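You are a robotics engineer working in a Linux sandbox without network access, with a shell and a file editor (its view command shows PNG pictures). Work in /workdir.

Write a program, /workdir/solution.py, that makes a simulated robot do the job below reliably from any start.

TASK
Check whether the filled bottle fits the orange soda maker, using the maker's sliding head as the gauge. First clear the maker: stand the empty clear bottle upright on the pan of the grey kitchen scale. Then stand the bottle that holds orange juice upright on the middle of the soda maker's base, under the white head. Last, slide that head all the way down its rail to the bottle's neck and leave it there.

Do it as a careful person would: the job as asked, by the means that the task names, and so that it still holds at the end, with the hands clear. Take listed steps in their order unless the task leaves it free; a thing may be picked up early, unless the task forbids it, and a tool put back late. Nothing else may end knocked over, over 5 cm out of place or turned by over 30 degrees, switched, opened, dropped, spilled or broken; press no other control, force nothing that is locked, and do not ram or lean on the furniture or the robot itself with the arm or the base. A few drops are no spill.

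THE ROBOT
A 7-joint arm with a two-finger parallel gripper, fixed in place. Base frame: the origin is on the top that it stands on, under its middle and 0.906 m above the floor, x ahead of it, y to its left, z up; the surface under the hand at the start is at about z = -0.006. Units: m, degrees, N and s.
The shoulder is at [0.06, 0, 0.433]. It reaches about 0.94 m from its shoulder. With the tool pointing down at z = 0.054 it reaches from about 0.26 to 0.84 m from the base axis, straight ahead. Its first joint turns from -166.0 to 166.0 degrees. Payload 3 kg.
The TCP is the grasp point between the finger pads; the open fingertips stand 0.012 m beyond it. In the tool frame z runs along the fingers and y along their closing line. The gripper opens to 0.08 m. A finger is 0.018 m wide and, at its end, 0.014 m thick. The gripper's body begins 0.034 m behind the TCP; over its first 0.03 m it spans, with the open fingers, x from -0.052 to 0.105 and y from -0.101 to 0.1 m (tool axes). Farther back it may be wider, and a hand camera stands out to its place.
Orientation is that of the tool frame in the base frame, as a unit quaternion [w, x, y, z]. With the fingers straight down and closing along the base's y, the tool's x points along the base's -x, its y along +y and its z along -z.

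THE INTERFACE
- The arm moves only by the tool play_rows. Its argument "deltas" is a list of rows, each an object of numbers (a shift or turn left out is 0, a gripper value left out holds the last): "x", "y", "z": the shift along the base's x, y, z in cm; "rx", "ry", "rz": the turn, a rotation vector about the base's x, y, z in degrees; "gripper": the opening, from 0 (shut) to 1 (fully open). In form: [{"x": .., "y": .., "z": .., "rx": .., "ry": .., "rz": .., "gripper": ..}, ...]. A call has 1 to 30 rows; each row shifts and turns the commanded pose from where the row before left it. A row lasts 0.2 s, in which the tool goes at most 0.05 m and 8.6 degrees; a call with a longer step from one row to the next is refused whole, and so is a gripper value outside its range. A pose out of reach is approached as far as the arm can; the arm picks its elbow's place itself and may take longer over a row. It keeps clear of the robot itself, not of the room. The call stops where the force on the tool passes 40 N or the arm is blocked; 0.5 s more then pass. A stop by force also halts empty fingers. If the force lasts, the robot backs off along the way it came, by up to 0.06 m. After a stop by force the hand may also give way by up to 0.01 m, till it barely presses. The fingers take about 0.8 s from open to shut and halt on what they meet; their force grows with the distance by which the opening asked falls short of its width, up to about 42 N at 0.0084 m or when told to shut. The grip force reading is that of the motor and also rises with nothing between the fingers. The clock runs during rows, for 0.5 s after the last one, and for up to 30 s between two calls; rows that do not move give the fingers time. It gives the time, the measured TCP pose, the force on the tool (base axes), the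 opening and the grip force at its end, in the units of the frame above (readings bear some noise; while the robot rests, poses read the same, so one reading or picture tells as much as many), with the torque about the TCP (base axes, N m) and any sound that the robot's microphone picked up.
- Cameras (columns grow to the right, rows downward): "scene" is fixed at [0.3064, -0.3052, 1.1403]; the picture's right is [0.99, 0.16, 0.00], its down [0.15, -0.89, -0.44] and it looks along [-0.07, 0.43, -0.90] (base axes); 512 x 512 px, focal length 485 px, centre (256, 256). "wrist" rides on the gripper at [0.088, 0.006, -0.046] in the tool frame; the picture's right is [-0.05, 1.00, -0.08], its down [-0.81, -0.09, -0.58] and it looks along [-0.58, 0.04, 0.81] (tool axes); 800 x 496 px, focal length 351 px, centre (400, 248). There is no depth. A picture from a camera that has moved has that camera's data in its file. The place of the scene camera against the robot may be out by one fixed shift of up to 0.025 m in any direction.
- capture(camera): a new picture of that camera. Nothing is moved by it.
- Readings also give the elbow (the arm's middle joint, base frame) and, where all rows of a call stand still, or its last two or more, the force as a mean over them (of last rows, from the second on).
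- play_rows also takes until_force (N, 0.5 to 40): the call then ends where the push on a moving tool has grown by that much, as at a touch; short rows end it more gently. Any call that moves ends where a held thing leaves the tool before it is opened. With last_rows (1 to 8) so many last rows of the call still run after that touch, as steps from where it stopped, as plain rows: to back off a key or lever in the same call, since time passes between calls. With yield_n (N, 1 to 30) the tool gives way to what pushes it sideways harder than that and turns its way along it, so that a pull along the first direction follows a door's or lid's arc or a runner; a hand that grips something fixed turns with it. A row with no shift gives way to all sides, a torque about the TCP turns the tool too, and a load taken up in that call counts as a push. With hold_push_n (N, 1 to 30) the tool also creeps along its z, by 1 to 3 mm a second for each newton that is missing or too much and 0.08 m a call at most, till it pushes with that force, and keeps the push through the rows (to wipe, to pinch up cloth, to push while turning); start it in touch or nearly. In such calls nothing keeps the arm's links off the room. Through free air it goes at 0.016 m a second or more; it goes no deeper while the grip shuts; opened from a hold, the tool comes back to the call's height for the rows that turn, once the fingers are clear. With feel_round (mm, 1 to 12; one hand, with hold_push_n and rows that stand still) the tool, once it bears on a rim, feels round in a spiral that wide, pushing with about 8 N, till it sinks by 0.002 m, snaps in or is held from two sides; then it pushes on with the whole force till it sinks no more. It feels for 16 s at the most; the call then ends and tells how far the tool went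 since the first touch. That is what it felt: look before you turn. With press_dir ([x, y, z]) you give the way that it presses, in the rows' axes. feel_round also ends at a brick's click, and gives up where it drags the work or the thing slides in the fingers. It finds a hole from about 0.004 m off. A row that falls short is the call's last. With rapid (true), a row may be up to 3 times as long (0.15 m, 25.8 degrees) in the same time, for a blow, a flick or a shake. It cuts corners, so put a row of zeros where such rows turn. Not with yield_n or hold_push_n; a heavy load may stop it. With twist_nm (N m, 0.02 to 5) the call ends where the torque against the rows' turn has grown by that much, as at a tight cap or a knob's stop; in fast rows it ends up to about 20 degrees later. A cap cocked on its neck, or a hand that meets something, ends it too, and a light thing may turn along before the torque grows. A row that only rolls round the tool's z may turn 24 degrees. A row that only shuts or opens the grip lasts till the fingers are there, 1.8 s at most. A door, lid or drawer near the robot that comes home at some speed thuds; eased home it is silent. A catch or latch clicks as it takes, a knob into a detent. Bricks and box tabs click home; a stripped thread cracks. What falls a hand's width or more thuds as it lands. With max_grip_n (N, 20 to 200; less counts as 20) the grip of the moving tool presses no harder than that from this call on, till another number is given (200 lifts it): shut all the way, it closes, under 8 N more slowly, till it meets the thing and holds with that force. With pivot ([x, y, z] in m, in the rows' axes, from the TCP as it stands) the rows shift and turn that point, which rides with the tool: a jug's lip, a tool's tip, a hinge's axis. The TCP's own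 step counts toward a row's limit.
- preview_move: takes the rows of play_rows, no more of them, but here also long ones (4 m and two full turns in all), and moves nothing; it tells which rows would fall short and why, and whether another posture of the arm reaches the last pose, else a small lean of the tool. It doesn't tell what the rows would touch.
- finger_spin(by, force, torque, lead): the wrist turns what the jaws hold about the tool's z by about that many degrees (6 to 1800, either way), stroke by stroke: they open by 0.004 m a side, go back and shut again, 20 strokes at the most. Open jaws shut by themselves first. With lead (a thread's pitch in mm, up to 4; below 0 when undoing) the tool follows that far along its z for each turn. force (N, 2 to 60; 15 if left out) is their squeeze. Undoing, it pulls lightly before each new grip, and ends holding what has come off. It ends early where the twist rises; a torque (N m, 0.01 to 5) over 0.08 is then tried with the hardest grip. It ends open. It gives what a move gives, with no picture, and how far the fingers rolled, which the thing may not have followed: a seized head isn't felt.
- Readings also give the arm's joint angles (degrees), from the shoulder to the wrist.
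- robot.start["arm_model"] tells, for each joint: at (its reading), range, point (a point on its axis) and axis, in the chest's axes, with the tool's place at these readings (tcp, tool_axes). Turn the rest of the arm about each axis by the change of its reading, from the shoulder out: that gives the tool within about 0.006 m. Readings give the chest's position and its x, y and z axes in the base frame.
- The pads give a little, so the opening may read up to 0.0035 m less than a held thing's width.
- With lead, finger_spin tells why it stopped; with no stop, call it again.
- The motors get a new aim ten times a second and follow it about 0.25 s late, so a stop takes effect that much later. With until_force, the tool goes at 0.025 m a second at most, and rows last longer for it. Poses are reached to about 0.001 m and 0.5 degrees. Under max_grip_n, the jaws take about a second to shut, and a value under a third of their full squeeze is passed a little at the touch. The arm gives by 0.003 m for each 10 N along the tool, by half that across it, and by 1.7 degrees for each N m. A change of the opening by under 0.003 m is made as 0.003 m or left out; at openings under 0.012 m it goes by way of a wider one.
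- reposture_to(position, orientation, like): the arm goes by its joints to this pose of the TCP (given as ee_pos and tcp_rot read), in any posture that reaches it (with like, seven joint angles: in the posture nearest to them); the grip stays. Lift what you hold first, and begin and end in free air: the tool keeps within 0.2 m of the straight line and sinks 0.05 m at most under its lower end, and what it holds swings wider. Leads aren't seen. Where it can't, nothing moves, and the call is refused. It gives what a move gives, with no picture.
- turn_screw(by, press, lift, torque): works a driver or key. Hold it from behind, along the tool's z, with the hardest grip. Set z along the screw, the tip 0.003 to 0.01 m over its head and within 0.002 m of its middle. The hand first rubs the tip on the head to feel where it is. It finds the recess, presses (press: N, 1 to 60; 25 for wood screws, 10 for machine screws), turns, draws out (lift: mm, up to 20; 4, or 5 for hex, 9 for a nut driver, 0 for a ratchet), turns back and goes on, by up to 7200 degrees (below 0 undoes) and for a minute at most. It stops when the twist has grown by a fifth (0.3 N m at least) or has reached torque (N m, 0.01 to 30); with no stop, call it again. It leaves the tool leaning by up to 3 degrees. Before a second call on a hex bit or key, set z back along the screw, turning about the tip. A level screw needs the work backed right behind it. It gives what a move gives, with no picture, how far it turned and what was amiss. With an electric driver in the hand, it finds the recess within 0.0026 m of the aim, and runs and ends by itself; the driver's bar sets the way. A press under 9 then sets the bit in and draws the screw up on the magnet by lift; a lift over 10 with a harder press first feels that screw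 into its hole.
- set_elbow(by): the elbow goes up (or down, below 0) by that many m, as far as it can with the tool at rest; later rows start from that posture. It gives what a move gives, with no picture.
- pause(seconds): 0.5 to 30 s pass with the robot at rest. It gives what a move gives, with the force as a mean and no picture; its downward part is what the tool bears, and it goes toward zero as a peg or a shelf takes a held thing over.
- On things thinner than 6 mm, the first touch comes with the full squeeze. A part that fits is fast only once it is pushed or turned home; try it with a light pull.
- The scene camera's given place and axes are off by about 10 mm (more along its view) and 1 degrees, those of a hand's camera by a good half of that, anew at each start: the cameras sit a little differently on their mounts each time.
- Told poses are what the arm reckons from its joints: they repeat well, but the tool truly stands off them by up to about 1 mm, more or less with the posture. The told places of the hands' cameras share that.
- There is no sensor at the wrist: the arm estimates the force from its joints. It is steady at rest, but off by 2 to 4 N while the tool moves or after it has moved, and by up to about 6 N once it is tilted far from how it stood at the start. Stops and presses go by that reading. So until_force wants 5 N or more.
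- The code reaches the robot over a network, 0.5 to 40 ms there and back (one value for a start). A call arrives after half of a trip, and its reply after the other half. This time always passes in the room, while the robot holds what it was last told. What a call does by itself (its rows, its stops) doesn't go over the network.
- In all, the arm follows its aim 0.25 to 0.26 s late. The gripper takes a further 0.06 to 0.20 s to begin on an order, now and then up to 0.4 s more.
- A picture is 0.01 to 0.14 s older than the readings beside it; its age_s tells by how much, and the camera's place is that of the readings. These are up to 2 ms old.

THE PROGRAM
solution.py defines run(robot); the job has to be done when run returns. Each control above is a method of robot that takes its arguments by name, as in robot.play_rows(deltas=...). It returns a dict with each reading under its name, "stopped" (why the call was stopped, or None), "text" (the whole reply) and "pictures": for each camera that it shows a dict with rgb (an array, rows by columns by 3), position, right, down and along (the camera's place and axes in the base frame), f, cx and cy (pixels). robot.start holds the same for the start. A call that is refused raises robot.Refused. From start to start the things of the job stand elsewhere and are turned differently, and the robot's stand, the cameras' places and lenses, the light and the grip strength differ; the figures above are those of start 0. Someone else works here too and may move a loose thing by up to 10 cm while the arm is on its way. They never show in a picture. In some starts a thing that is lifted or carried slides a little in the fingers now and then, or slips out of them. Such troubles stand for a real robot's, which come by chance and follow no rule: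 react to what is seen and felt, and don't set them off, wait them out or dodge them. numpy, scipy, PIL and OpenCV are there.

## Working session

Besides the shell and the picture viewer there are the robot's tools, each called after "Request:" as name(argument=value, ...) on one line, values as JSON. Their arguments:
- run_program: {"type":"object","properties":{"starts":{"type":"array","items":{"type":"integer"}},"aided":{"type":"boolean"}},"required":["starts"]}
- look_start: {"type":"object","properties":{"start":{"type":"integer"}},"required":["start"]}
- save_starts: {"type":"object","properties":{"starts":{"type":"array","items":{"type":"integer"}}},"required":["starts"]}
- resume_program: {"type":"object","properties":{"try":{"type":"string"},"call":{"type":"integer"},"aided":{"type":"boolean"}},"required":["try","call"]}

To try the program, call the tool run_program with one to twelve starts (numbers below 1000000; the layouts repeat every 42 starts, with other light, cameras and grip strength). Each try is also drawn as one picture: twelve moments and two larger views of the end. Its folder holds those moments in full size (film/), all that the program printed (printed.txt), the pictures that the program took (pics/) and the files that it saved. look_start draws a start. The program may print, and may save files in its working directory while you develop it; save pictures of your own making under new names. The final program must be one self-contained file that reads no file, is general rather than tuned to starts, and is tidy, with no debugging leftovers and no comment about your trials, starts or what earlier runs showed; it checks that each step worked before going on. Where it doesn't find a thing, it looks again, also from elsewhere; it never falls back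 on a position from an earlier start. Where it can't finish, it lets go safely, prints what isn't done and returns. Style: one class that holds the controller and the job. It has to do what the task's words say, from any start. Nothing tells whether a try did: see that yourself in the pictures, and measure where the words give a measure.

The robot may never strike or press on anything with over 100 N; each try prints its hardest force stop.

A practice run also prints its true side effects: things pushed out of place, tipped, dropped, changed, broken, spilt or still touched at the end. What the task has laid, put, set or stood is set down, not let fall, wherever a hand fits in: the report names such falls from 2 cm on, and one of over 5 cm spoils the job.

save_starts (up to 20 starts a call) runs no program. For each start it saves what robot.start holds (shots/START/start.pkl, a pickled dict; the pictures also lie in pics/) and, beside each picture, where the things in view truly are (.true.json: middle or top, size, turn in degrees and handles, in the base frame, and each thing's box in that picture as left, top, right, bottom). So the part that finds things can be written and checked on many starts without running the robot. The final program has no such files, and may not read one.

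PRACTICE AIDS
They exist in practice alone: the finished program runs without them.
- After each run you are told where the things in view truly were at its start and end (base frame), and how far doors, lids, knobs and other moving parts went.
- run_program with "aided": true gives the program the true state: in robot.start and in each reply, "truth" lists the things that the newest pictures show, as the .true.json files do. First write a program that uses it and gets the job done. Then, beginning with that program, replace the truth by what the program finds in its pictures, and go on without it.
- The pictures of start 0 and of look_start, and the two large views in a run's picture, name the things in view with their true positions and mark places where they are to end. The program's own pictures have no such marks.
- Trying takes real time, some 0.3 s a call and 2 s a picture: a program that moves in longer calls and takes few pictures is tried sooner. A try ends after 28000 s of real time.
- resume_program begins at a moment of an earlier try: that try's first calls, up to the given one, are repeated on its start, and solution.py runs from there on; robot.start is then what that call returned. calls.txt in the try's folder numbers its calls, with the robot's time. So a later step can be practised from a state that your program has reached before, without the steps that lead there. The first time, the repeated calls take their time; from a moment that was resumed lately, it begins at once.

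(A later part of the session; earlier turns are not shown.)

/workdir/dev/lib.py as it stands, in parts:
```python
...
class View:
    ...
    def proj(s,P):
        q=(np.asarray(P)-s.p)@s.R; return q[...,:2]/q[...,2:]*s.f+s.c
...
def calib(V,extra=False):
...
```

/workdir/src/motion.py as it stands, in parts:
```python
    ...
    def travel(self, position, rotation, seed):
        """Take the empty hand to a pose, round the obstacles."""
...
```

Request:
run_program(starts=[1,2,8,11,15,20,25,29], aided=true)

```text
start 1: the program ran to its end; ended at 133 s after 98 calls; force stops 1, the hardest at 40 N; side effects: none; picture: runs/007_start1/film.png
truly, at the start (base frame, m): soda bottle middle [0.512, 0.345, 0.117], turned -102.0 degrees; kitchen scale pan top [0.274, -0.228, 0.016], turned -85.0 degrees; soda bottle middle [0.39, 0.135, 0.101], turned 14.0 degrees; soda maker base top [0.512, 0.345, 0.014], turned -102.0 degrees; soda maker head middle [0.533, 0.341, 0.315], slid to 0.0004 (shut 0.0, open 0.075); soda maker gas button middle [0.635, 0.32, 0.361], slid to -0.0 (shut 0.0, open 0.003); stand mixer speed dial middle [0.594, 0.491, 0.286], turned to 0.0 degrees (shut 0.0, open 120.0); stand mixer head middle [0.525, 0.568, 0.284], turned to -0.0 degrees (shut 0.0, open 50.0); citrus press lever middle [0.566, 0.144, 0.31], turned to 59.9 degrees (shut -8.0, open 70.0); soda maker middle [0.566, 0.334, 0.178], turned -102.0 degrees; stand mixer beater middle [0.444, 0.573, 0.129], turned to 0.0 degrees (shut 0.0, open 180.0); mixer bowl middle [0.443, 0.555, 0.114], turned -94.0 degrees
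truly, at the end (base frame, m): soda bottle middle [0.273, -0.211, 0.119], turned 165.0 degrees; kitchen scale pan top [0.274, -0.228, 0.016], turned -85.0 degrees; soda bottle middle [0.512, 0.343, 0.117], turned 36.0 degrees; soda maker head middle [0.533, 0.341, 0.241], slid to 0.075 (shut 0.0, open 0.075); soda maker gas button middle [0.635, 0.32, 0.361], slid to -0.0 (shut 0.0, open 0.003); citrus press lever middle [0.566, 0.144, 0.31], turned to 59.9 degrees (shut -8.0, open 70.0); stand mixer speed dial middle [0.594, 0.491, 0.286], turned to 0.0 degrees (shut 0.0, open 120.0); stand mixer head middle [0.525, 0.568, 0.284], turned to -0.0 degrees (shut 0.0, open 50.0); soda maker middle [0.566, 0.334, 0.178], turned -102.0 degrees; stand mixer beater middle [0.444, 0.573, 0.129], turned to 0.0 degrees (shut 0.0, open 180.0); mixer bowl middle [0.443, 0.555, 0.114], turned -94.0 degrees; rice bowl middle [0.226, 0.417, 0.031], turned -92.0 degrees; lemon half middle [0.271, 0.179, 0.024], turned -86.0 degrees; drinking glass middle [0.542, 0.147, 0.05], turned -96.0 degrees; citrus press middle [0.565, 0.145, 0.106], turned -96.0 degrees; stand mixer middle [0.514, 0.569, 0.11], turned -94.0 degrees
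truly, parts that move: soda maker head slides from 0 (shut) to 75 (open) mm: 0.4 at the start, 0.4 to 75 on the way, 75 at the end; soda maker gas button slides from 0 (shut) to 3 (open) mm: -0 at the start, -0 to -0 on the way, -0 at the end; stand mixer speed dial turns from 0 (shut) to 120 (open) degrees: 0 at the start, 0 to 0 on the way, 0 at the end; stand mixer head turns from 0 (shut) to 50 (open) degrees: -0 at the start, -0 to -0 on the way, -0 at the end; citrus press lever turns from -8 (shut) to 70 (open) degrees: 59.9 at the start, 59.9 to 59.9 on the way, 59.9 at the end; stand mixer beater turns from 0 (shut) to 180 (open) degrees: 0 at the start, 0 to 0 on the way, 0 at the end; kitchen window sash slides from 0 (shut) to 305 (open) mm: -0 at the start, -0 to -0 on the way, -0 at the end; churn crank turns from 0 (shut) to 360 (open) degrees: -0 at the start, -0 to -0 on the way, -0 at the end
   capture 26 wrist head down

start 2: the program ran to its end; ended at 135 s after 103 calls; force stops 0; side effects: none; picture: runs/007_start2/film.png
truly, at the start (base frame, m): soda bottle middle [0.458, 0.365, 0.116], turned -91.0 degrees; kitchen scale pan top [0.205, -0.213, 0.015], turned -95.0 degrees; soda bottle middle [0.338, 0.22, 0.1], turned -1.0 degrees; soda maker base top [0.458, 0.365, 0.013], turned -91.0 degrees; soda maker head middle [0.48, 0.365, 0.314], slid to 0.0004 (shut 0.0, open 0.075); soda maker gas button middle [0.583, 0.363, 0.359], slid to -0.0 (shut 0.0, open 0.003); citrus press lever middle [0.523, 0.147, 0.309], turned to 59.9 degrees (shut -8.0, open 70.0); stand mixer speed dial middle [0.544, 0.518, 0.285], turned to 0.0 degrees (shut 0.0, open 120.0); stand mixer head middle [0.473, 0.594, 0.282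], turned to -0.0 degrees (shut 0.0, open 50.0); soda maker middle [0.513, 0.364, 0.177], turned -91.0 degrees
truly, at the end (base frame, m): soda bottle middle [0.206, -0.214, 0.118], turned 141.0 degrees; soda bottle middle [0.459, 0.364, 0.116], turned 58.0 degrees; soda maker head middle [0.48, 0.365, 0.239], slid to 0.075 (shut 0.0, open 0.075); soda maker gas button middle [0.583, 0.363, 0.359], slid to -0.0 (shut 0.0, open 0.003); citrus press lever middle [0.523, 0.147, 0.309], turned to 59.9 degrees (shut -8.0, open 70.0); stand mixer speed dial middle [0.544, 0.518, 0.285], turned to 0.0 degrees (shut 0.0, open 120.0); stand mixer head middle [0.473, 0.594, 0.282], turned to -0.0 degrees (shut 0.0, open 50.0); soda maker middle [0.513, 0.364, 0.177], turned -91.0 degrees; stand mixer beater middle [0.392, 0.597, 0.128], turned to 0.0 degrees (shut 0.0, open 180.0); mixer bowl middle [0.391, 0.579, 0.112], turned -92.0 degrees; lemon half middle [0.228, 0.228, 0.023], turned -94.0 degrees; drinking glass middle [0.499, 0.149, 0.048], turned -94.0 degrees; citrus press middle [0.521, 0.147, 0.104], turned -94.0 degrees; fruit board middle [0.187, 0.186, 0.003], turned -94.0 degrees
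truly, parts that move: soda maker head slides from 0 (shut) to 75 (open) mm: 0.4 at the start, 0.4 to 75 on the way, 75 at the end; soda maker gas button slides from 0 (shut) to 3 (open) mm: -0 at the start, -0 to -0 on the way, -0 at the end; citrus press lever turns from -8 (shut) to 70 (open) degrees: 59.9 at the start, 59.9 to 59.9 on the way, 59.9 at the end; stand mixer speed dial turns from 0 (shut) to 120 (open) degrees: 0 at the start, 0 to 0 on the way, 0 at the end; stand mixer head turns from 0 (shut) to 50 (open) degrees: -0 at the start, -0 to -0 on the way, -0 at the end; kitchen window sash slides from 0 (shut) to 305 (open) mm: -0 at the start, -0 to -0 on the way, -0 at the end; churn crank turns from 0 (shut) to 360 (open) degrees: -0 at the start, -0 to -0 on the way, -0 at the end; pepper mill crank turns from 0 (shut) to 360 (open) degrees: -0 at the start, -0 to -0 on the way, -0 at the end
   capture 26 wrist head down

start 8: the program ran to its end; ended at 140 s after 103 calls; force stops 0; side effects: none; picture: runs/007_start8/film.png
truly, at the start (base frame, m): soda bottle middle [0.232, 0.498, 0.111], turned -48.0 degrees; kitchen scale pan top [0.425, -0.094, 0.01], turned -42.0 degrees; soda bottle middle [0.224, 0.294, 0.095], turned 88.0 degrees; soda maker base top [0.232, 0.498, 0.008], turned -48.0 degrees; soda maker head middle [0.248, 0.512, 0.309], slid to 0.0004 (shut 0.0, open 0.075); stand mixer head middle [0.077, 0.676, 0.278], turned to -0.0 degrees (shut 0.0, open 50.0); stand mixer speed dial middle [0.18, 0.665, 0.28], turned to 0.0 degrees (shut 0.0, open 120.0)
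truly, at the end (base frame, m): soda bottle middle [0.425, -0.094, 0.113], turned -162.0 degrees; soda bottle middle [0.232, 0.499, 0.111], turned 153.0 degrees; soda maker base top [0.232, 0.498, 0.008], turned -48.0 degrees; soda maker head middle [0.248, 0.512, 0.235], slid to 0.075 (shut 0.0, open 0.075); citrus press lever middle [0.401, 0.376, 0.304], turned to 59.9 degrees (shut -8.0, open 70.0); soda maker gas button middle [0.325, 0.582, 0.355], slid to -0.0 (shut 0.0, open 0.003); stand mixer speed dial middle [0.18, 0.665, 0.28], turned to 0.0 degrees (shut 0.0, open 120.0); stand mixer head middle [0.077, 0.676, 0.278], turned to -0.0 degrees (shut 0.0, open 50.0); soda maker middle [0.273, 0.535, 0.172], turned -48.0 degrees; stand mixer beater middle [0.014, 0.625, 0.123], turned to 0.0 degrees (shut 0.0, open 180.0); mixer bowl middle [0.025, 0.611, 0.108], turned -51.0 degrees; lemon half middle [0.137, 0.223, 0.018], turned -37.0 degrees; drinking glass middle [0.385, 0.357, 0.044], turned -40.0 degrees; citrus press middle [0.4, 0.375, 0.1], turned -40.0 degrees; rice bowl middle [-0.04, 0.359, 0.025], turned -77.0 degrees; lemon half middle [0.205, 0.172, 0.018], turned -37.0 degrees
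truly, parts that move: soda maker head slides from 0 (shut) to 75 (open) mm: 0.4 at the start, 0.4 to 75 on the way, 75 at the end; stand mixer head turns from 0 (shut) to 50 (open) degrees: -0 at the start, -0 to -0 on the way, -0 at the end; stand mixer speed dial turns from 0 (shut) to 120 (open) degrees: 0 at the start, 0 to 0 on the way, 0 at the end; citrus press lever turns from -8 (shut) to 70 (open) degrees: 59.9 at the start, 59.9 to 59.9 on the way, 59.9 at the end; kitchen window sash slides from 0 (shut) to 305 (open) mm: -0 at the start, -0 to -0 on the way, -0 at the end; churn crank turns from 0 (shut) to 360 (open) degrees: -0 at the start, -0 to -0 on the way, -0 at the end; soda maker gas button slides from 0 (shut) to 3 (open) mm: -0 at the start, -0 to -0 on the way, -0 at the end; stand mixer beater turns from 0 (shut) to 180 (open) degrees: 0 at the start, 0 to 0 on the way, 0 at the end
   capture 26 wrist head down

start 11: the program ran to its end; ended at 98 s after 67 calls; force stops 0; side effects: soda bottle tipped; soda bottle is still touched; picture: runs/007_start11/film.png
truly, at the start (base frame, m): soda bottle middle [0.789, 0.069, 0.116], turned -133.0 degrees; kitchen scale pan top [0.241, -0.144, 0.015], turned -141.0 degrees; soda bottle middle [0.601, 0.064, 0.1], turned 107.0 degrees; soda maker base top [0.789, 0.069, 0.013], turned -133.0 degrees; soda maker head middle [0.804, 0.055, 0.314], slid to 0.0004 (shut 0.0, open 0.075); citrus press lever middle [0.708, -0.107, 0.309], turned to 59.9 degrees (shut -8.0, open 70.0)
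truly, at the end (base frame, m): soda bottle middle [0.547, 0.073, 0.502], turned 59.0 degrees; soda bottle middle [0.587, 0.054, 0.1], turned 87.0 degrees; soda maker base top [0.789, 0.069, 0.013], turned -133.0 degrees; soda maker head middle [0.804, 0.055, 0.314], slid to 0.0004 (shut 0.0, open 0.075); citrus press lever middle [0.708, -0.107, 0.309], turned to 59.9 degrees (shut -8.0, open 70.0); soda maker gas button middle [0.88, -0.016, 0.36], slid to -0.0 (shut 0.0, open 0.003); churn crank middle [0.522, -0.217, 0.202], turned to -0.0 degrees (shut 0.0, open 360.0); lemon half middle [0.462, 0.103, 0.023], turned -138.0 degrees; lemon half middle [0.525, 0.16, 0.023], turned -138.0 degrees; orange half middle [0.413, 0.157, 0.026], turned -138.0 degrees; orange half middle [0.476, 0.214, 0.026], turned -138.0 degrees; soda maker middle [0.829, 0.032, 0.177], turned -133.0 degrees; fruit board middle [0.466, 0.158, 0.003], turned -138.0 degrees; butter churn middle [0.552, -0.188, 0.09], turned -137.0 degrees; stand mixer speed dial middle [0.967, 0.116, 0.285], turned to 0.0 degrees (shut 0.0, open 120.0); citrus press middle [0.707, -0.106, 0.105], turned -140.0 degrees
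truly, parts that move: soda maker head slides from 0 (shut) to 75 (open) mm: 0.4 at the start, 0.4 to 0.4 on the way, 0.4 at the end; citrus press lever turns from -8 (shut) to 70 (open) degrees: 59.9 at the start, 59.9 to 59.9 on the way, 59.9 at the end; kitchen window sash slides from 0 (shut) to 305 (open) mm: -0 at the start, -0 to -0 on the way, -0 at the end; churn crank turns from 0 (shut) to 360 (open) degrees: -0 at the start, -0 to -0 on the way, -0 at the end; pepper mill crank turns from 0 (shut) to 360 (open) degrees: -0 at the start, -0 to -0 on the way, -0 at the end; jar sealer door turns from 0 (shut) to 110 (open) degrees: 0 at the start, 0 to 0 on the way, 0 at the end; soda maker gas button slides from 0 (shut) to 3 (open) mm: -0 at the start, -0 to -0 on the way, -0 at the end; stand mixer speed dial turns from 0 (shut) to 120 (open) degrees: 0 at the start, 0 to 0 on the way, 0 at the end
Refused: row 7 steps farther than a row can; nothing moved

start 15: the program ran to its end; ended at 122 s after 100 calls; force stops 0; side effects: soda bottle tipped; spilled 240 ml or g; something was spilt; picture: runs/007_start15/film.png
truly, at the start (base frame, m): soda bottle middle [0.602, -0.088, 0.112], turned -136.0 degrees; kitchen scale pan top [0.038, -0.308, 0.011], turned -150.0 degrees; soda bottle middle [0.405, -0.111, 0.096], turned 79.0 degrees; soda maker base top [0.602, -0.088, 0.009], turned -136.0 degrees; soda maker head middle [0.617, -0.103, 0.31], slid to 0.0004 (shut 0.0, open 0.075); citrus press lever middle [0.505, -0.274, 0.305], turned to 59.9 degrees (shut -8.0, open 70.0); kitchen window sash middle [0.46, -0.573, 0.477], slid to -0.0 (shut 0.0, open 0.305); churn crank middle [0.299, -0.354, 0.197], turned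 to -0.0 degrees (shut 0.0, open 360.0)
truly, at the end (base frame, m): soda bottle middle [0.057, -0.303, 0.114], turned 106.0 degrees; kitchen scale pan top [0.038, -0.308, 0.011], turned -150.0 degrees; soda bottle middle [0.321, -0.213, 0.031], turned 154.0 degrees; soda maker base top [0.602, -0.088, 0.009], turned -136.0 degrees; soda maker head middle [0.617, -0.103, 0.31], slid to 0.0004 (shut 0.0, open 0.075); lemon half middle [0.273, -0.085, 0.019], turned -129.0 degrees; lemon half middle [0.327, -0.019, 0.019], turned -129.0 degrees; orange half middle [0.217, -0.038, 0.021], turned -129.0 degrees; churn crank middle [0.298, -0.355, 0.197], turned to 0.4 degrees (shut 0.0, open 360.0); fruit board middle [0.269, -0.03, -0.001], turned -129.0 degrees; cream jug middle [0.213, -0.264, 0.048], turned -139.0 degrees; orange half middle [0.27, 0.027, 0.021], turned -129.0 degrees; citrus press lever middle [0.505, -0.274, 0.305], turned to 59.9 degrees (shut -8.0, open 70.0); drinking glass middle [0.489, -0.256, 0.044], turned -139.0 degrees; butter churn middle [0.339, -0.365, 0.085], turned 167.0 degrees; churn paddle middle [0.339, -0.365, 0.048], turned to 0.4 degrees (shut 0.0, open 360.0)
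truly, parts that move: soda maker head slides from 0 (shut) to 75 (open) mm: 0.4 at the start, 0.4 to 0.4 on the way, 0.4 at the end; citrus press lever turns from -8 (shut) to 70 (open) degrees: 59.9 at the start, 59.9 to 59.9 on the way, 59.9 at the end; kitchen window sash slides from 0 (shut) to 305 (open) mm: -0 at the start, -0 to -0 on the way, -0 at the end; churn crank turns from 0 (shut) to 360 (open) degrees: -0 at the start, -0 to 0.4 on the way, 0.4 at the end; soda maker gas button slides from 0 (shut) to 3 (open) mm: -0 at the start, -0 to -0 on the way, -0 at the end; pepper mill crank turns from 0 (shut) to 360 (open) degrees: -0 at the start, -0 to -0 on the way, -0 at the end; stand mixer speed dial turns from 0 (shut) to 120 (open) degrees: 0 at the start, 0 to 0 on the way, 0 at the end; stand mixer head turns from 0 (shut) to 50 (open) degrees: -0 at the start, -0 to -0 on the way, -0 at the end
<run_path>.Failure: pick

start 20: the program ran to its end; ended at 62 s after 53 calls; force stops 0; side effects: none; picture: runs/007_start20/film.png
truly, at the start (base frame, m): soda bottle middle [0.454, 0.581, 0.117], turned -90.0 degrees; kitchen scale pan top [0.265, 0.018, 0.016], turned -94.0 degrees; soda bottle middle [0.309, 0.466, 0.101], turned -83.0 degrees; soda maker base top [0.454, 0.581, 0.014], turned -90.0 degrees; soda maker head middle [0.475, 0.581, 0.315], slid to 0.0008 (shut 0.0, open 0.075); citrus press lever middle [0.53, 0.394, 0.31], turned to 59.9 degrees (shut -8.0, open 70.0); soda maker gas button middle [0.579, 0.58, 0.361], slid to -0.0 (shut 0.0, open 0.003)
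truly, at the end (base frame, m): soda bottle middle [0.454, 0.581, 0.117], turned -90.0 degrees; kitchen scale pan top [0.265, 0.018, 0.016], turned -94.0 degrees; soda bottle middle [0.312, 0.432, 0.101], turned -103.0 degrees; soda maker base top [0.454, 0.581, 0.014], turned -90.0 degrees; soda maker head middle [0.475, 0.581, 0.315], slid to 0.0008 (shut 0.0, open 0.075); soda maker gas button middle [0.579, 0.58, 0.361], slid to -0.0 (shut 0.0, open 0.003); stand mixer speed dial middle [0.51, 0.755, 0.286], turned to 0.0 degrees (shut 0.0, open 120.0); soda maker middle [0.509, 0.581, 0.178], turned -90.0 degrees; citrus press lever middle [0.53, 0.394, 0.31], turned to 59.9 degrees (shut -8.0, open 70.0); stand mixer head middle [0.433, 0.826, 0.284], turned to -0.0 degrees (shut 0.0, open 50.0); stand mixer beater middle [0.352, 0.822, 0.129], turned to 0.0 degrees (shut 0.0, open 180.0); mixer bowl middle [0.353, 0.804, 0.114], turned -88.0 degrees; rice bowl middle [0.171, 0.63, 0.031], turned -101.0 degrees; drinking glass middle [0.506, 0.39, 0.05], turned -79.0 degrees; citrus press middle [0.528, 0.394, 0.106], turned -79.0 degrees; stand mixer middle [0.422, 0.825, 0.11], turned -88.0 degrees
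truly, parts that move: soda maker head slides from 0 (shut) to 75 (open) mm: 0.8 at the start, 0.8 to 0.8 on the way, 0.8 at the end; citrus press lever turns from -8 (shut) to 70 (open) degrees: 59.9 at the start, 59.9 to 59.9 on the way, 59.9 at the end; soda maker gas button slides from 0 (shut) to 3 (open) mm: -0 at the start, -0 to -0 on the way, -0 at the end; kitchen window sash slides from 0 (shut) to 305 (open) mm: -0 at the start, -0 to -0 on the way, -0 at the end; churn crank turns from 0 (shut) to 360 (open) degrees: -0 at the start, -0 to -0 on the way, -0 at the end; pepper mill crank turns from 0 (shut) to 360 (open) degrees: -0 at the start, -0 to -0 on the way, -0 at the end; jar sealer door turns from 0 (shut) to 110 (open) degrees: 0 at the start, 0 to 0 on the way, 0 at the end; stand mixer speed dial turns from 0 (shut) to 120 (open) degrees: 0 at the start, 0 to 0 on the way, 0 at the end
<run_path>.Failure: the arm was stopped on its way

start 25: the program ran to its end; ended at 134 s after 104 calls; force stops 0; side effects: none; picture: runs/007_start25/film.png
truly, at the start (base frame, m): soda bottle middle [0.385, 0.413, 0.11], turned -82.0 degrees; kitchen scale pan top [0.306, -0.154, 0.009], turned -77.0 degrees; soda bottle middle [0.372, 0.243, 0.094], turned -48.0 degrees; soda maker base top [0.385, 0.413, 0.007], turned -82.0 degrees; soda maker head middle [0.406, 0.416, 0.307], slid to 0.0008 (shut 0.0, open 0.075); soda maker gas button middle [0.509, 0.43, 0.353], slid to -0.0 (shut 0.0, open 0.003); citrus press lever middle [0.546, 0.241, 0.303], turned to 59.9 degrees (shut -8.0, open 70.0); stand mixer speed dial middle [0.529, 0.588, 0.279], turned to 0.0 degrees (shut 0.0, open 120.0); stand mixer head middle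 [0.45, 0.656, 0.276], turned to -0.0 degrees (shut 0.0, open 50.0); soda maker middle [0.44, 0.421, 0.171], turned -82.0 degrees
truly, at the end (base frame, m): soda bottle middle [0.306, -0.154, 0.112], turned 175.0 degrees; kitchen scale pan top [0.306, -0.154, 0.009], turned -77.0 degrees; soda bottle middle [0.385, 0.412, 0.11], turned -20.0 degrees; soda maker head middle [0.406, 0.416, 0.233], slid to 0.075 (shut 0.0, open 0.075); soda maker gas button middle [0.509, 0.43, 0.353], slid to -0.0 (shut 0.0, open 0.003); citrus press lever middle [0.546, 0.241, 0.303], turned to 59.9 degrees (shut -8.0, open 70.0); soda maker middle [0.44, 0.421, 0.171], turned -82.0 degrees; stand mixer speed dial middle [0.529, 0.588, 0.279], turned to 0.0 degrees (shut 0.0, open 120.0); stand mixer head middle [0.45, 0.656, 0.276], turned to -0.0 degrees (shut 0.0, open 50.0); rice bowl middle [0.161, 0.381, 0.023], turned -63.0 degrees; lemon half middle [0.243, 0.225, 0.017], turned -78.0 degrees; stand mixer beater middle [0.369, 0.65, 0.122], turned to 0.0 degrees (shut 0.0, open 180.0); orange half middle [0.172, 0.209, 0.019], turned -78.0 degrees; mixer bowl middle [0.37, 0.631, 0.106], turned -86.0 degrees; lemon half middle [0.262, 0.142, 0.017], turned -78.0 degrees; fruit board middle [0.216, 0.173, -0.003], turned -78.0 degrees
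truly, parts that move: soda maker head slides from 0 (shut) to 75 (open) mm: 0.8 at the start, 0.8 to 75 on the way, 75 at the end; soda maker gas button slides from 0 (shut) to 3 (open) mm: -0 at the start, -0 to -0 on the way, -0 at the end; citrus press lever turns from -8 (shut) to 70 (open) degrees: 59.9 at the start, 59.9 to 59.9 on the way, 59.9 at the end; stand mixer speed dial turns from 0 (shut) to 120 (open) degrees: 0 at the start, 0 to 0 on the way, 0 at the end; stand mixer head turns from 0 (shut) to 50 (open) degrees: -0 at the start, -0 to -0 on the way, -0 at the end; kitchen window sash slides from 0 (shut) to 305 (open) mm: -0 at the start, -0 to -0 on the way, -0 at the end; churn crank turns from 0 (shut) to 360 (open) degrees: -0 at the start, -0 to -0 on the way, -0 at the end; pepper mill crank turns from 0 (shut) to 360 (open) degrees: -0 at the start, -0 to -0 on the way, -0 at the end
   capture 26 wrist head down

start 29: the program ran to its end; ended at 123 s after 101 calls; force stops 0; side effects: none; picture: runs/007_start29/film.png
truly, at the start (base frame, m): soda bottle middle [0.436, 0.444, 0.115], turned -76.0 degrees; kitchen scale pan top [0.306, -0.136, 0.014], turned -92.0 degrees; soda bottle middle [0.285, 0.454, 0.099], turned -74.0 degrees; soda maker base top [0.436, 0.444, 0.012], turned -76.0 degrees; soda maker head middle [0.457, 0.449, 0.313], slid to 0.0004 (shut 0.0, open 0.075); stand mixer head middle [0.415, 0.681, 0.281], turned to -0.0 degrees (shut 0.0, open 50.0)
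truly, at the end (base frame, m): soda bottle middle [0.308, -0.128, 0.117], turned 157.0 degrees; kitchen scale pan top [0.306, -0.136, 0.014], turned -92.0 degrees; soda bottle middle [0.334, 0.264, 0.099], turned -94.0 degrees; soda maker base top [0.436, 0.444, 0.012], turned -76.0 degrees; soda maker head middle [0.457, 0.449, 0.313], slid to 0.0004 (shut 0.0, open 0.075); citrus press lever middle [0.523, 0.269, 0.308], turned to 59.9 degrees (shut -8.0, open 70.0); lemon half middle [0.256, 0.204, 0.022], turned -69.0 degrees; lemon half middle [0.225, 0.284, 0.022], turned -69.0 degrees; drinking glass middle [0.5, 0.261, 0.047], turned -71.0 degrees; fruit board middle [0.206, 0.228, 0.002], turned -69.0 degrees; orange half middle [0.188, 0.178, 0.024], turned -69.0 degrees; citrus press middle [0.521, 0.269, 0.103], turned -71.0 degrees; orange half middle [0.157, 0.257, 0.024], turned -69.0 degrees; cream jug middle [0.363, 0.044, 0.051], turned -84.0 degrees; churn crank middle [0.556, 0.072, 0.2], turned to -0.0 degrees (shut 0.0, open 360.0); soda maker middle [0.49, 0.457, 0.176], turned -76.0 degrees
truly, parts that move: soda maker head slides from 0 (shut) to 75 (open) mm: 0.4 at the start, 0.4 to 0.4 on the way, 0.4 at the end; stand mixer head turns from 0 (shut) to 50 (open) degrees: -0 at the start, -0 to -0 on the way, -0 at the end; citrus press lever turns from -8 (shut) to 70 (open) degrees: 59.9 at the start, 59.9 to 59.9 on the way, 59.9 at the end; kitchen window sash slides from 0 (shut) to 305 (open) mm: -0 at the start, -0 to -0 on the way, -0 at the end; soda maker gas button slides from 0 (shut) to 3 (open) mm: -0 at the start, -0 to -0 on the way, -0 at the end; churn crank turns from 0 (shut) to 360 (open) degrees: -0 at the start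, -0 to -0 on the way, -0 at the end; pepper mill crank turns from 0 (shut) to 360 (open) degrees: -0 at the start, -0 to -0 on the way, -0 at the end; stand mixer speed dial turns from 0 (shut) to 120 (open) degrees: 0 at the start, 0 to 0 on the way, 0 at the end
<run_path>.Failure: lost
```

```bash
cd /workdir; cat > dev/tr.sh <<'E'
grep -v -e capture -e '  pause' /workdir/runs/$1/trace.txt | cut -c1-${2:-175} | sed 's/, /,/g'
E
for r in 15 29; do echo == $r; sh dev/tr.sh 007_start$r 260 | grep -v repost | tail -n 30; done; echo == 20; sh dev/tr.sh 007_start20 400 | grep -B3 -A3 REFUSED | tail -8;  sh dev/tr.sh 007_start20 400 | grep -B2 Traceback; echo == 11;  sh dev/tr.sh 007_start11 300| grep -B5 Traceback; echo == 1; sh dev/tr.sh 007_start1 | grep -v repost | head -20
```

```text
== 15
   play_r 5 71.3 [0.1178,-0.2776,0.2409] F [0.4,-2.9,1.0] g 0.0799 0.2 [-9,5,-35,161,-59,74,-195] 
      TRUTH bottle [ 0.057 -0.303  0.114] tilt 0
azimuth -94.0 rel maker -48.0 1.36
   play_r 5 86.1 [0.3204,-0.2137,0.1713] F [-0.1,-1.1,1.6] g 0.0799 0.1 [-4,19,-6,159,-94,68,-182] 
   play_r 3 89.0 [0.3206,-0.2132,0.1711] F [0.4,-2.1,1.1] g 0.0 34.0 [-4,19,-6,159,-94,68,-182] 
   play_r 2 90.1 [0.3215,-0.2134,0.179] F [0.1,-1.5,1.5] g 0.0 33.9 [-4,17,-6,160,-95,68,-183] 
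   play_r 3 93.0 [0.3215,-0.2133,0.1789] F [0.2,-1.4,1.5] g 0.0796 0.1 [-4,17,-6,160,-95,68,-183] 
   play_r 5 94.5 [0.3268,-0.128,0.2023] F [0.3,-1.3,2.1] g 0.0796 0.0 [4,11,3,162,-76,72,-187] 
azimuth -94.0 rel maker -48.0 1.36
   play_r 5 99.9 [0.3202,-0.2136,0.171] F [-1.0,-1.6,1.4] g 0.0796 0.0 [-4,19,-6,160,-95,68,-182] 
   play_r 3 102.8 [0.3202,-0.2132,0.171] F [-1.3,-1.6,1.1] g 0.0 30.4 [-4,19,-6,160,-95,68,-182] 
   play_r 3 103.9 [0.3213,-0.2127,0.1792] F [-0.6,-1.8,1.9] g 0.0 30.3 [-4,17,-6,160,-94,68,-183] 
   play_r 3 107.0 [0.3212,-0.2127,0.179] F [-0.6,-1.8,1.8] g 0.08 0.0 [-4,17,-6,160,-94,68,-183] 
   play_r 5 108.6 [0.3274,-0.1285,0.2018] F [-0.4,-1.6,-0.1] g 0.08 0.1 [5,12,3,162,-76,72,-187] 
azimuth -94.0 rel maker -48.0 1.36
   play_r 5 113.0 [0.3205,-0.2128,0.171] F [-0.7,-0.7,1.7] g 0.08 0.0 [-3,19,-6,159,-94,68,-182] 
   play_r 3 115.9 [0.3206,-0.2123,0.1711] F [-0.8,-0.8,1.5] g 0.0 23.2 [-3,19,-6,159,-94,68,-182] 
   play_r 2 116.9 [0.3214,-0.2137,0.1792] F [-2.2,-1.8,1.0] g 0.0 23.5 [-3,17,-7,160,-94,68,-183] 
   play_r 3 120.0 [0.3214,-0.2136,0.179] F [-1.3,-1.0,1.7] g 0.0798 0.0 [-3,17,-7,160,-94,68,-183] 
   play_r 5 121.6 [0.327,-0.1277,0.2025] F [-1.2,-0.8,2.0] g 0.0798 0.1 [5,11,3,162,-76,72,-187] 
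Traceback (most recent call last):
  File "solution.py",line 446,in run
    SodaJob(spy).work()
    ~~~~~~~~~~~~~~~~~^^
  File "solution.py",line 388,in work
    R = self.pick('juice')
  File "solution.py",line 353,in pick
    raise Failure('pick')
<run_path>.Failure: pick

== 29
      TRUTH bottle [0.36  0.425 0.163] tilt 0
   play_r 30 82.5 [0.384,0.0796,0.326] F [-0.9,1.0,-2.6] g 0.0433 26.3 [52,-13,-7,163,-72,80,-206] 
      TRUTH bottle [0.389 0.082 0.234] tilt 3
   play_r 28 88.6 [0.305,-0.1358,0.2578] F [-3.4,2.3,-1.8] g 0.043 25.7 [30,-2,-24,165,-66,77,-196] 
      TRUTH bottle [ 0.306 -0.133  0.164] tilt 2
   play_r 2 90.7 [0.3059,-0.1368,0.2289] F [-3.4,1.9,-1.7] g 0.043 25.6 [30,6,-24,163,-65,72,-192] 
      TRUTH bottle [ 0.307 -0.132  0.136] tilt 3
   play_r 14 93.5 [0.3063,-0.1356,0.2111] F [-3.2,2.7,0.5] g 0.043 25.7 [30,10,-23,162,-65,70,-190] stopped in row 11: the force on the tool changed by as much as was asked; the commanded pose now lies on the row's line,as far along as the tool got
      TRUTH bottle [ 0.307 -0.132  0.118] tilt 2
   play_r 3 96.2 [0.3063,-0.1355,0.2111] F [-3.4,2.6,-0.2] g 0.08 0.0 [30,11,-23,162,-65,70,-190] 
      TRUTH bottle [ 0.308 -0.128  0.117] tilt 0
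   play_r 5 97.8 [0.3272,-0.0532,0.2428] F [-3.8,1.2,-0.8] g 0.08 0.1 [36,7,-15,157,-50,79,-195] 
azimuth -46.0 rel maker -60.0 1.33
   play_r 5 112.4 [0.3367,0.2638,0.1912] F [0.3,-0.1,-1.5] g 0.08 0.1 [55,25,13,138,-64,82,-193] 
   play_r 3 115.3 [0.3362,0.2638,0.1912] F [0.3,-0.3,-1.7] g 0.0437 27.2 [55,25,13,138,-64,82,-193] 
   play_r 2 116.2 [0.3359,0.2642,0.1983] F [-0.5,0.9,-6.2] g 0.0437 27.1 [55,24,14,139,-64,83,-194] 
   play_r 1 118.5 [0.3364,0.264,0.2165] F [0.5,-1.2,-1.8] g 0.0169 0.0 [54,21,14,140,-63,83,-196] stopped in row 1: the held thing left the tool; the commanded pose is now the measured one
      TRUTH bottle [0.334 0.264 0.099] tilt 0
Traceback (most recent call last):
  File "solution.py",line 446,in run
    SodaJob(spy).work()
    ~~~~~~~~~~~~~~~~~^^
  File "solution.py",line 389,in work
    self.check(self.glide(self.position + 0.018 * UP))
    ~~~~~~~~~~^^^^^^^^^^^^^^^^^^^^^^^^^^^^^^^^^^^^^^^^
  File "solution.py",line 364,in check
    if self.now['grip_width'] < 0.03: raise Failure('lost')
                                      ^^^^^^^^^^^^^^^^^^^^^
<run_path>.Failure: lost

== 20
   play_r 3 55.0 [0.3134,0.4314,0.1933] F [0.8,0.8,-2.1] g 0.0797 0.1 [32,59,54,106,-80,119,-194] 
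   play_r 5 56.5 [0.2536,0.4906,0.2241] F [1.1,0.5,-2.3] g 0.0797 0.0 [44,61,55,95,-76,125,-196] 
   repost 0 60.5 [0.3673,0.587,0.3673] F [1.5,1.4,-1.1] g 0.0797 0.1 [73,27,6,105,-84,78,-196] 
   REFUSED reposture_to it found no way there; nothing moved
   play_r 7 62.0 [0.3685,0.5798,0.2838] F [1.4,1.1,-1.8] g 0.0797 0.0 [76,31,0,110,-90,68,-209] out of reach,approached as far as the arm can: row 5 (row 5: joint 7 at its end (1 is at the shoulder); short by 0.007 m and 2.0 degrees)
Traceback (most recent call last):
  File "solution.py",line 446,in run
   REFUSED reposture_to it found no way there; nothing moved
Traceback (most recent call last):
== 11
   play_r 30 91.9 [0.6207,0.066,0.5621] F [-5.1,0.2,0.0] g 0.0435 32.8 [-72,-67,74,136,4,18,22] 
      TRUTH bottle [0.589 0.018 0.49 ] tilt 38
   play_r 30 98.4 [0.5546,0.0879,0.4104] F [-2.6,0.2,-1.9] g 0.0435 33.0 [-62,-81,92,147,-77,27,-7] 
      TRUTH bottle [0.547 0.073 0.502] tilt 170
   REFUSED play_rows row 7 steps farther than a row can; nothing moved
Traceback (most recent call last):
== 1
      TRUTH bottle [0.512 0.345 0.117] tilt 0
      TRUTH bottle [0.39  0.135 0.101] tilt 0
   play_r 5 43.7 [0.5123,0.3446,0.209] F [-0.6,4.1,2.8] g 0.08 0.0 [98,40,-50,129,-99,35,-195] 
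   play_r 3 46.7 [0.5122,0.3446,0.2092] F [-0.5,3.3,1.8] g 0.0434 35.9 [98,40,-50,129,-100,35,-195] 
   play_r 2 47.6 [0.5114,0.3457,0.2171] F [0.5,3.2,0.0] g 0.0434 36.8 [99,39,-50,129,-98,36,-197] 
      TRUTH bottle [0.512 0.345 0.125] tilt 0
   play_r 5 50.3 [0.4329,0.3617,0.2168] F [-0.2,3.6,1.5] g 0.0434 36.8 [108,33,-49,136,-91,43,-200] 
      TRUTH bottle [0.433 0.361 0.125] tilt 0
azimuth -97.0 rel maker -85.0 36.86
   play_r 2 51.7 [0.4336,0.3613,0.2567] F [-0.4,2.0,-0.5] g 0.0434 36.8 [111,25,-52,139,-92,46,-205] 
      TRUTH bottle [0.433 0.361 0.165] tilt 0
   play_r 30 59.5 [0.2499,-0.0767,0.4141] F [-0.2,2.3,-1.0] g 0.0433 36.1 [69,-39,-50,154,-41,128,-185] 
      TRUTH bottle [ 0.251 -0.077  0.322] tilt 0
   play_r 22 65.6 [0.2741,-0.2278,0.2609] F [-0.8,2.4,-0.6] g 0.0428 34.9 [6,-10,-23,173,-94,72,-197] 
      TRUTH bottle [ 0.274 -0.22   0.169] tilt 5
   play_r 2 67.8 [0.2737,-0.2282,0.2313] F [-1.2,0.5,0.6] g 0.0428 34.9 [7,0,-23,171,-96,69,-190] 
      TRUTH bottle [ 0.274 -0.221  0.139] tilt 5
   play_r 15 70.5 [0.2737,-0.228,0.2143] F [-1.2,1.6,1.1] g 0.043 34.3 [7,5,-22,169,-96,67,-186] stopped in row 11: the force on the tool changed by as much as was a
      TRUTH bottle [ 0.274 -0.22   0.122] tilt 5
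   play_r 3 73.3 [0.2737,-0.228,0.2142] F [-1.1,1.8,0.7] g 0.0798 0.1 [7,5,-22,169,-96,67,-186] 
```

```bash
cd /workdir; sh dev/tr.sh 007_start15 200 | grep -v repost | head -n 22;  sh dev/tr.sh 007_start29 120 | grep -v repost | head -n 22;  sh dev/tr.sh 007_start1 120 | grep -v repost | tail -n 22
```

```text
      TRUTH bottle [ 0.602 -0.088  0.112] tilt 0
      TRUTH bottle [ 0.405 -0.111  0.096] tilt 0
   play_r 5 42.2 [0.6012,-0.0876,0.2043] F [-0.6,1.0,0.1] g 0.08 0.0 [13,24,-11,137,-128,54,-194] 
   play_r 3 44.9 [0.6011,-0.0878,0.2046] F [-0.4,-1.0,0.2] g 0.0433 43.4 [13,24,-11,137,-127,53,-194] 
   play_r 2 45.8 [0.6022,-0.0884,0.2118] F [0.2,-0.4,-1.6] g 0.0433 43.9 [13,23,-12,138,-128,53,-194] 
      TRUTH bottle [ 0.603 -0.088  0.119] tilt 1
   play_r 5 48.5 [0.5465,-0.0303,0.2116] F [-0.6,-0.8,-1.0] g 0.0433 43.8 [19,18,-8,147,-120,60,-193] 
      TRUTH bottle [ 0.548 -0.03   0.119] tilt 0
azimuth -159.0 rel maker -113.0 0.75
   play_r 2 49.8 [0.547,-0.0307,0.2518] F [-0.5,-0.2,-1.0] g 0.0433 43.8 [18,10,-8,149,-118,57,-199] 
      TRUTH bottle [ 0.548 -0.031  0.159] tilt 0
   play_r 30 57.4 [0.1314,-0.2077,0.3431] F [2.1,-1.5,-1.6] g 0.0433 43.2 [-4,-19,-29,162,-43,102,-197] 
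      TRUTH bottle [ 0.14  -0.208  0.251] tilt 5
      TRUTH bottle [ 0.321 -0.213  0.031] tilt 90
   play_r 21 62.1 [0.0386,-0.3079,0.2554] F [1.0,-3.2,0.3] g 0.043 42.4 [-17,-3,-45,166,-77,75,-197] 
      TRUTH bottle [ 0.047 -0.306  0.163] tilt 5
   play_r 2 64.4 [0.0373,-0.308,0.2257] F [0.7,-2.8,0.0] g 0.043 42.1 [-17,8,-44,164,-77,67,-192] 
      TRUTH bottle [ 0.046 -0.306  0.133] tilt 5
   play_r 14 67.0 [0.0389,-0.3079,0.2093] F [0.8,-2.8,1.3] g 0.0429 42.1 [-17,13,-43,163,-76,63,-190] stopped in row 11: the force on the tool changed by as much as was asked; the commanded 
      TRUTH bottle [ 0.047 -0.306  0.117] tilt 5
   play_r 3 69.8 [0.039,-0.3079,0.2093] F [0.8,-2.7,0.9] g 0.0799 0.1 [-17,13,-43,163,-76,63,-190] 
      TRUTH bottle [ 0.054 -0.305  0.115] tilt 2
      TRUTH bottle [0.436 0.444 0.115] tilt 0
      TRUTH bottle [0.285 0.454 0.099] tilt 0
   play_r 5 43.8 [0.2847,0.4539,0.191] F [3.1,-1.3,-1.0] g 0.08 0.0 [38,44,48,127,-96,99,-202] 
   play_r 3 46.5 [0.285,0.4537,0.1907] F [3.1,-1.4,-1.2] g 0.0433 27.4 [38,44,48,127,-97,98,-202] 
   play_r 3 47.6 [0.2853,0.4543,0.1996] F [3.0,-1.1,-7.5] g 0.0433 27.0 [37,42,48,127,-96,98,-203] 
      TRUTH bottle [0.285 0.454 0.107] tilt 0
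   play_r 10 51.3 [0.336,0.264,0.1992] F [2.1,0.0,-6.2] g 0.0433 27.1 [20,30,48,146,-86,93,-191] 
      TRUTH bottle [0.336 0.264 0.107] tilt 0
   play_r 9 53.2 [0.3364,0.265,0.1911] F [2.3,-0.6,-6.8] g 0.0433 27.3 [21,31,47,146,-86,93,-190] stopped in r
      TRUTH bottle [0.336 0.265 0.099] tilt 0
   play_r 3 55.9 [0.3358,0.2646,0.1913] F [1.8,0.5,-2.0] g 0.08 0.0 [21,31,47,146,-86,93,-190] 
   play_r 5 57.5 [0.2634,0.308,0.2222] F [1.9,-0.6,-1.5] g 0.08 0.2 [28,30,54,142,-74,99,-191] 
   play_r 5 66.3 [0.4353,0.4441,0.2074] F [4.5,-2.1,-2.4] g 0.08 0.0 [79,28,-21,131,-127,48,-193] 
   play_r 3 69.7 [0.4357,0.4441,0.2073] F [5.3,-1.6,-2.3] g 0.0435 26.8 [79,28,-20,131,-128,48,-192] 
   play_r 2 70.7 [0.4359,0.4438,0.2152] F [5.2,-2.4,-1.9] g 0.0435 27.1 [79,26,-21,131,-127,48,-194] 
      TRUTH bottle [0.437 0.444 0.123] tilt 0
   play_r 5 73.3 [0.358,0.4244,0.2149] F [5.6,-1.9,-2.9] g 0.0435 27.2 [85,20,-17,142,-121,54,-194] 
      TRUTH bottle [0.36  0.425 0.122] tilt 0
azimuth -104.0 rel maker -118.0 0.04
   play_r 3 74.8 [0.3591,0.4243,0.2554] F [6.0,-0.9,-2.7] g 0.0435 27.1 [85,13,-18,144,-120,53,-199] 
      TRUTH bottle [0.36  0.425 0.163] tilt 0
   play_r 30 82.5 [0.384,0.0796,0.326] F [-0.9,1.0,-2.6] g 0.0433 26.3 [52,-13,-7,163,-72,80,-206] 
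   play_r 3 84.7 [0.3894,0.1348,0.1933] F [-1.7,2.9,1.5] g 0.0434 36.9 [54,14,-4,159,-96,68,-187] 
   play_r 2 85.7 [0.3903,0.1352,0.2009] F [-0.7,2.2,-3.4] g 0.0434 36.7 [54,13,-4,160,-95,68,-188] 
      TRUTH bottle [0.39  0.134 0.109] tilt 1
   play_r 1 87.6 [0.3907,0.1342,0.2183] F [-1.1,1.6,-5.7] g 0.0434 37.5 [53,9,-4,161,-94,68,-191] 
      TRUTH bottle [0.39  0.134 0.126] tilt 1
   play_r 12 91.5 [0.3942,0.371,0.2209] F [-1.3,2.9,-2.9] g 0.0434 37.0 [62,20,3,139,-98,66,-202] 
      TRUTH bottle [0.393 0.37  0.129] tilt 1
   play_r 7 94.7 [0.5126,0.3446,0.2188] F [-1.4,3.0,-2.8] g 0.0434 37.1 [54,25,-4,131,-110,58,-203] 
      TRUTH bottle [0.512 0.344 0.127] tilt 0
   play_r 9 96.8 [0.5117,0.3446,0.2093] F [-0.2,3.5,-2.2] g 0.0434 37.2 [54,27,-4,131,-111,58,-202] stopped in
   play_r 3 99.6 [0.5117,0.3446,0.2094] F [-0.2,3.5,1.2] g 0.08 0.0 [54,27,-4,131,-111,59,-202] 
      TRUTH bottle [0.512 0.343 0.117] tilt 0
   play_r 5 101.3 [0.4275,0.3579,0.2404] F [-0.4,3.8,2.2] g 0.08 0.0 [59,18,1,139,-101,64,-204] 
   play_r 3 117.7 [0.5124,0.3452,0.3849] F [-0.4,1.9,1.1] g 0.0 26.6 [36,6,1,118,0,56,50] 
   play_r 2 118.6 [0.5112,0.3445,0.3499] F [0.7,1.6,0.6] g 0.0 26.6 [36,9,2,120,0,51,50] 
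   play_r 18 122.7 [0.5121,0.345,0.2848] F [-0.8,0.2,10.4] g 0.0 26.5 [36,15,2,123,-1,42,50] 
      TRUTH moved soda maker head [0.533 0.341 0.255]
   play_r 25 126.3 [0.5122,0.3446,0.2709] F [-0.3,2.4,2.1] g 0.0 0.0 [36,16,2,123,-1,41,50] stopped in row 16:
      TRUTH moved soda maker head [0.533 0.341 0.241]
HEAD [ 0.0002 -0.0004  0.2569]
   play_r 6 128.1 [0.5116,0.3453,0.3851] F [0.4,0.1,-1.2] g 0.0 0.0 [35,6,2,118,0,56,50] 
   play_r 3 130.0 [0.5117,0.3454,0.385] F [0.5,0.0,-1.1] g 0.0794 0.0 [35,6,2,118,0,56,50] 
```

```bash
cd /workdir
grep -h "TRUTH moved" runs/00[67]*/trace.txt | grep -v -e half -e 'maker head' -e jar | sort | uniq -c
cat > dev/data.py <<'E'
import pickle,glob,cv2,json,numpy as np
def load(run):
    L=pickle.load(open(f'/workdir/runs/{run}/log.pkl','rb'))
    F=[f for f in sorted(glob.glob(f'/workdir/runs/{run}/pics/*.png')) if '/000_' not in f]
    assert len(F)==len(L),(len(F),len(L))
    for l,f in zip(L,F):
        (l['cam'],l['pic']),=l['pictures'].items(); l['pic']['rgb']=cv2.imread(f)[:,:,::-1].copy(); l['file']=f
    return L
def truth(n):
    n%=42
    T=json.load(open(f'/workdir/shots/{n}/pics/000_scene.true.json'))['things']+json.load(open(f'/workdir/shots/{n}/pics/000_wrist.true.json'))['things']
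    b=[t for t in T if t['name']=='soda bottle'];e=max(b,key=lambda t:t['centre'][2]);j=min(b,key=lambda t:t['centre'][2]);p=[t for t in T if t['name']=='kitchen scale pan'][0]
    f=lambda t:np.array([*t['centre'][:2],t['foot_top_z'][0],np.radians(t['yaw']+90)])
    return dict(maker=f(e),empty=f(e),juice=f(j),scale=np.array([*p['top'],np.radians(p['yaw']+90)]))
RUNS=sorted(r.split('/')[-1] for r in glob.glob('/workdir/runs/00[67]*'))
E
cat > dev/t3.py <<'E'
from lib import *
from data import *
np.set_printoptions(precision=2,suppress=True,linewidth=200)
def on(p,q): return p[:3]+Ro.from_euler('z',p[3]).apply(q)
rows=[]
for run in RUNS:
    L=load(run);T=truth(int(run.split('start')[1]))
    V=[View(l['pic']) for l in L[:7]];print(run,end=' ');calib(V)
    def col(P):
        o=[]
        for v in V:
            uv=v.proj(P).round().astype(int);k=(uv>0).all(1)&(uv[:,0]<800)&(uv[:,1]<400)&((P-v.p)@v.R[:,2]>0);o+=list(v.rgb[uv[k,1],uv[k,0]])
        return np.median(o,0).astype(int)
    m=T['maker']
    print('     plate',col(on(m,[(-.055,-.05,0),(-.055,.05,0),(0,-.055,0)])),'column',col(on(m,[(.12,-.02,z) for z in(.1,.15,.2,.25)])),'head',col(on(m,[(0,0,.319),(.04,0,.319)])),'juice',col(on(T['juice'],[(0,0,.03),(0,0,.08)])),'scale',col(on(T['scale'],[(0,0,0),(.04,.04,0)])),'table',col(on(T['scale'],[(0,.11,-.018),(0,-.11,-.018),(-.05,-.11,-.018)])))
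    X,Y=np.meshgrid(np.arange(-.45,.15,.002),np.arange(-.75,.2,.002));P=on(m,np.stack([X,Y,X*0-.016],-1).reshape(-1,3));S=[]
    for v in V:
        uv=v.proj(P).reshape(*X.shape,2).astype('f');im=cv2.remap(v.rgb[:400].astype('f'),uv[...,0],uv[...,1],1,borderValue=(np.nan,)*3);S.append(im)
    rows.append(np.nan_to_num(np.nanmedian(S,0))[::-1,:,::-1])
cv2.imwrite('m.png',np.vstack([np.hstack(rows[:5]),np.hstack(rows[5:])]))
E
cd dev; python3 t3.py 2>&1 | grep -v -i -e warn -e rows
```

```text
006_start3 n 692 med 0.1544438738824145 x [11.41 -0.05  2.13  0.37 -5.53 -0.07] sd [0.44 0.76 0.49 1.09 0.63 0.3 ]
     plate [146  68  58] column [143  55  34] head [253 243 230] juice [189 119  67] scale [122 118 117] table [113  78  42]
006_start4 n 521 med 0.2486869693509231 x [ 3.71  1.07 -7.9   8.18 10.2  -5.04] sd [0.29 0.6  0.49 0.99 0.4  0.29]
     plate [164  86  65] column [134  58  35] head [245 248 236] juice [246 174 103] scale [141 150 149] table [121  84  44]
007_start1 n 814 med 0.15119451693894284 x [ 1.61  0.45 -2.34 10.55 -1.36 -2.35] sd [0.35 0.8  0.41 1.2  0.52 0.27]
     plate [140  76  60] column [127  61  39] head [221 217 193] juice [196 138  90] scale [125 129 118] table [98 70 39]
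007_start11 n 1156 med 0.1612063922940789 x [ 5.39 -1.81 -4.65 -1.51 -6.84  0.57] sd [0.36 0.78 0.66 1.11 0.53 0.19]
     plate [150  72  48] column [128  54  30] head [253 255 252] juice [211 150  81] scale [152 149 152] table [123  78  42]
007_start15 n 815 med 0.1521269998555369 x [ 0.21 -3.11  3.54 -5.58 -0.43  7.89] sd [0.33 0.45 0.39 0.6  0.51 0.27]
     plate [156  69  72] column [153  57  52] head [255 246 255] juice [237 152  89] scale [141 139 161] table [124  83  57]
007_start2 n 504 med 0.3592561394667678 x [ 0.51 -7.55 -8.81 -6.27  9.9  -2.66] sd [0.37 1.17 0.45 1.82 0.6  0.4 ]
     plate [223 127 102] column [190  92  62] head [255 255 255] juice [252 215 128] scale [203 221 229] table [172 123  88]
007_start20 n 258 med 0.1771235082737161 x [ 4.98 -5.85 -8.22  1.73  6.64 -4.61] sd [0.7  1.76 0.96 2.62 0.97 0.47]
     plate [138  58  40] column [113  49  26] head [238 202 176] juice [168 108  67] scale [124 110 102] table [101  63  32]
007_start25 n 683 med 0.16148924458624922 x [ 3.66  0.25  5.5  13.71 -2.37  6.62] sd [0.43 0.93 0.78 1.26 0.61 0.39]
     plate [150  83  71] column [125  58  40] head [250 255 255] juice [170 131  72] scale [108 126 127] table [98 75 42]
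007_start29 n 1046 med 0.17648952180892089 x [  5.21  -2.45   1.4  -12.7   -7.36   1.21] sd [0.36 0.79 0.42 1.16 0.54 0.28]
     plate [163  71  65] column [138  47  39] head [238 207 202] juice [202 127  89] scale [150 136 139] table [142  83  54]
007_start8 n 407 med 0.16778181994817154 x [-6.98  0.05 14.01 -3.51  4.6  -0.23] sd [0.31 0.88 1.05 1.37 0.59 0.39]
     plate [113  59  52] column [95 44 31] head [238 244 245] juice [160 110  69] scale [ 94 102 104] table [71 48 29]
```

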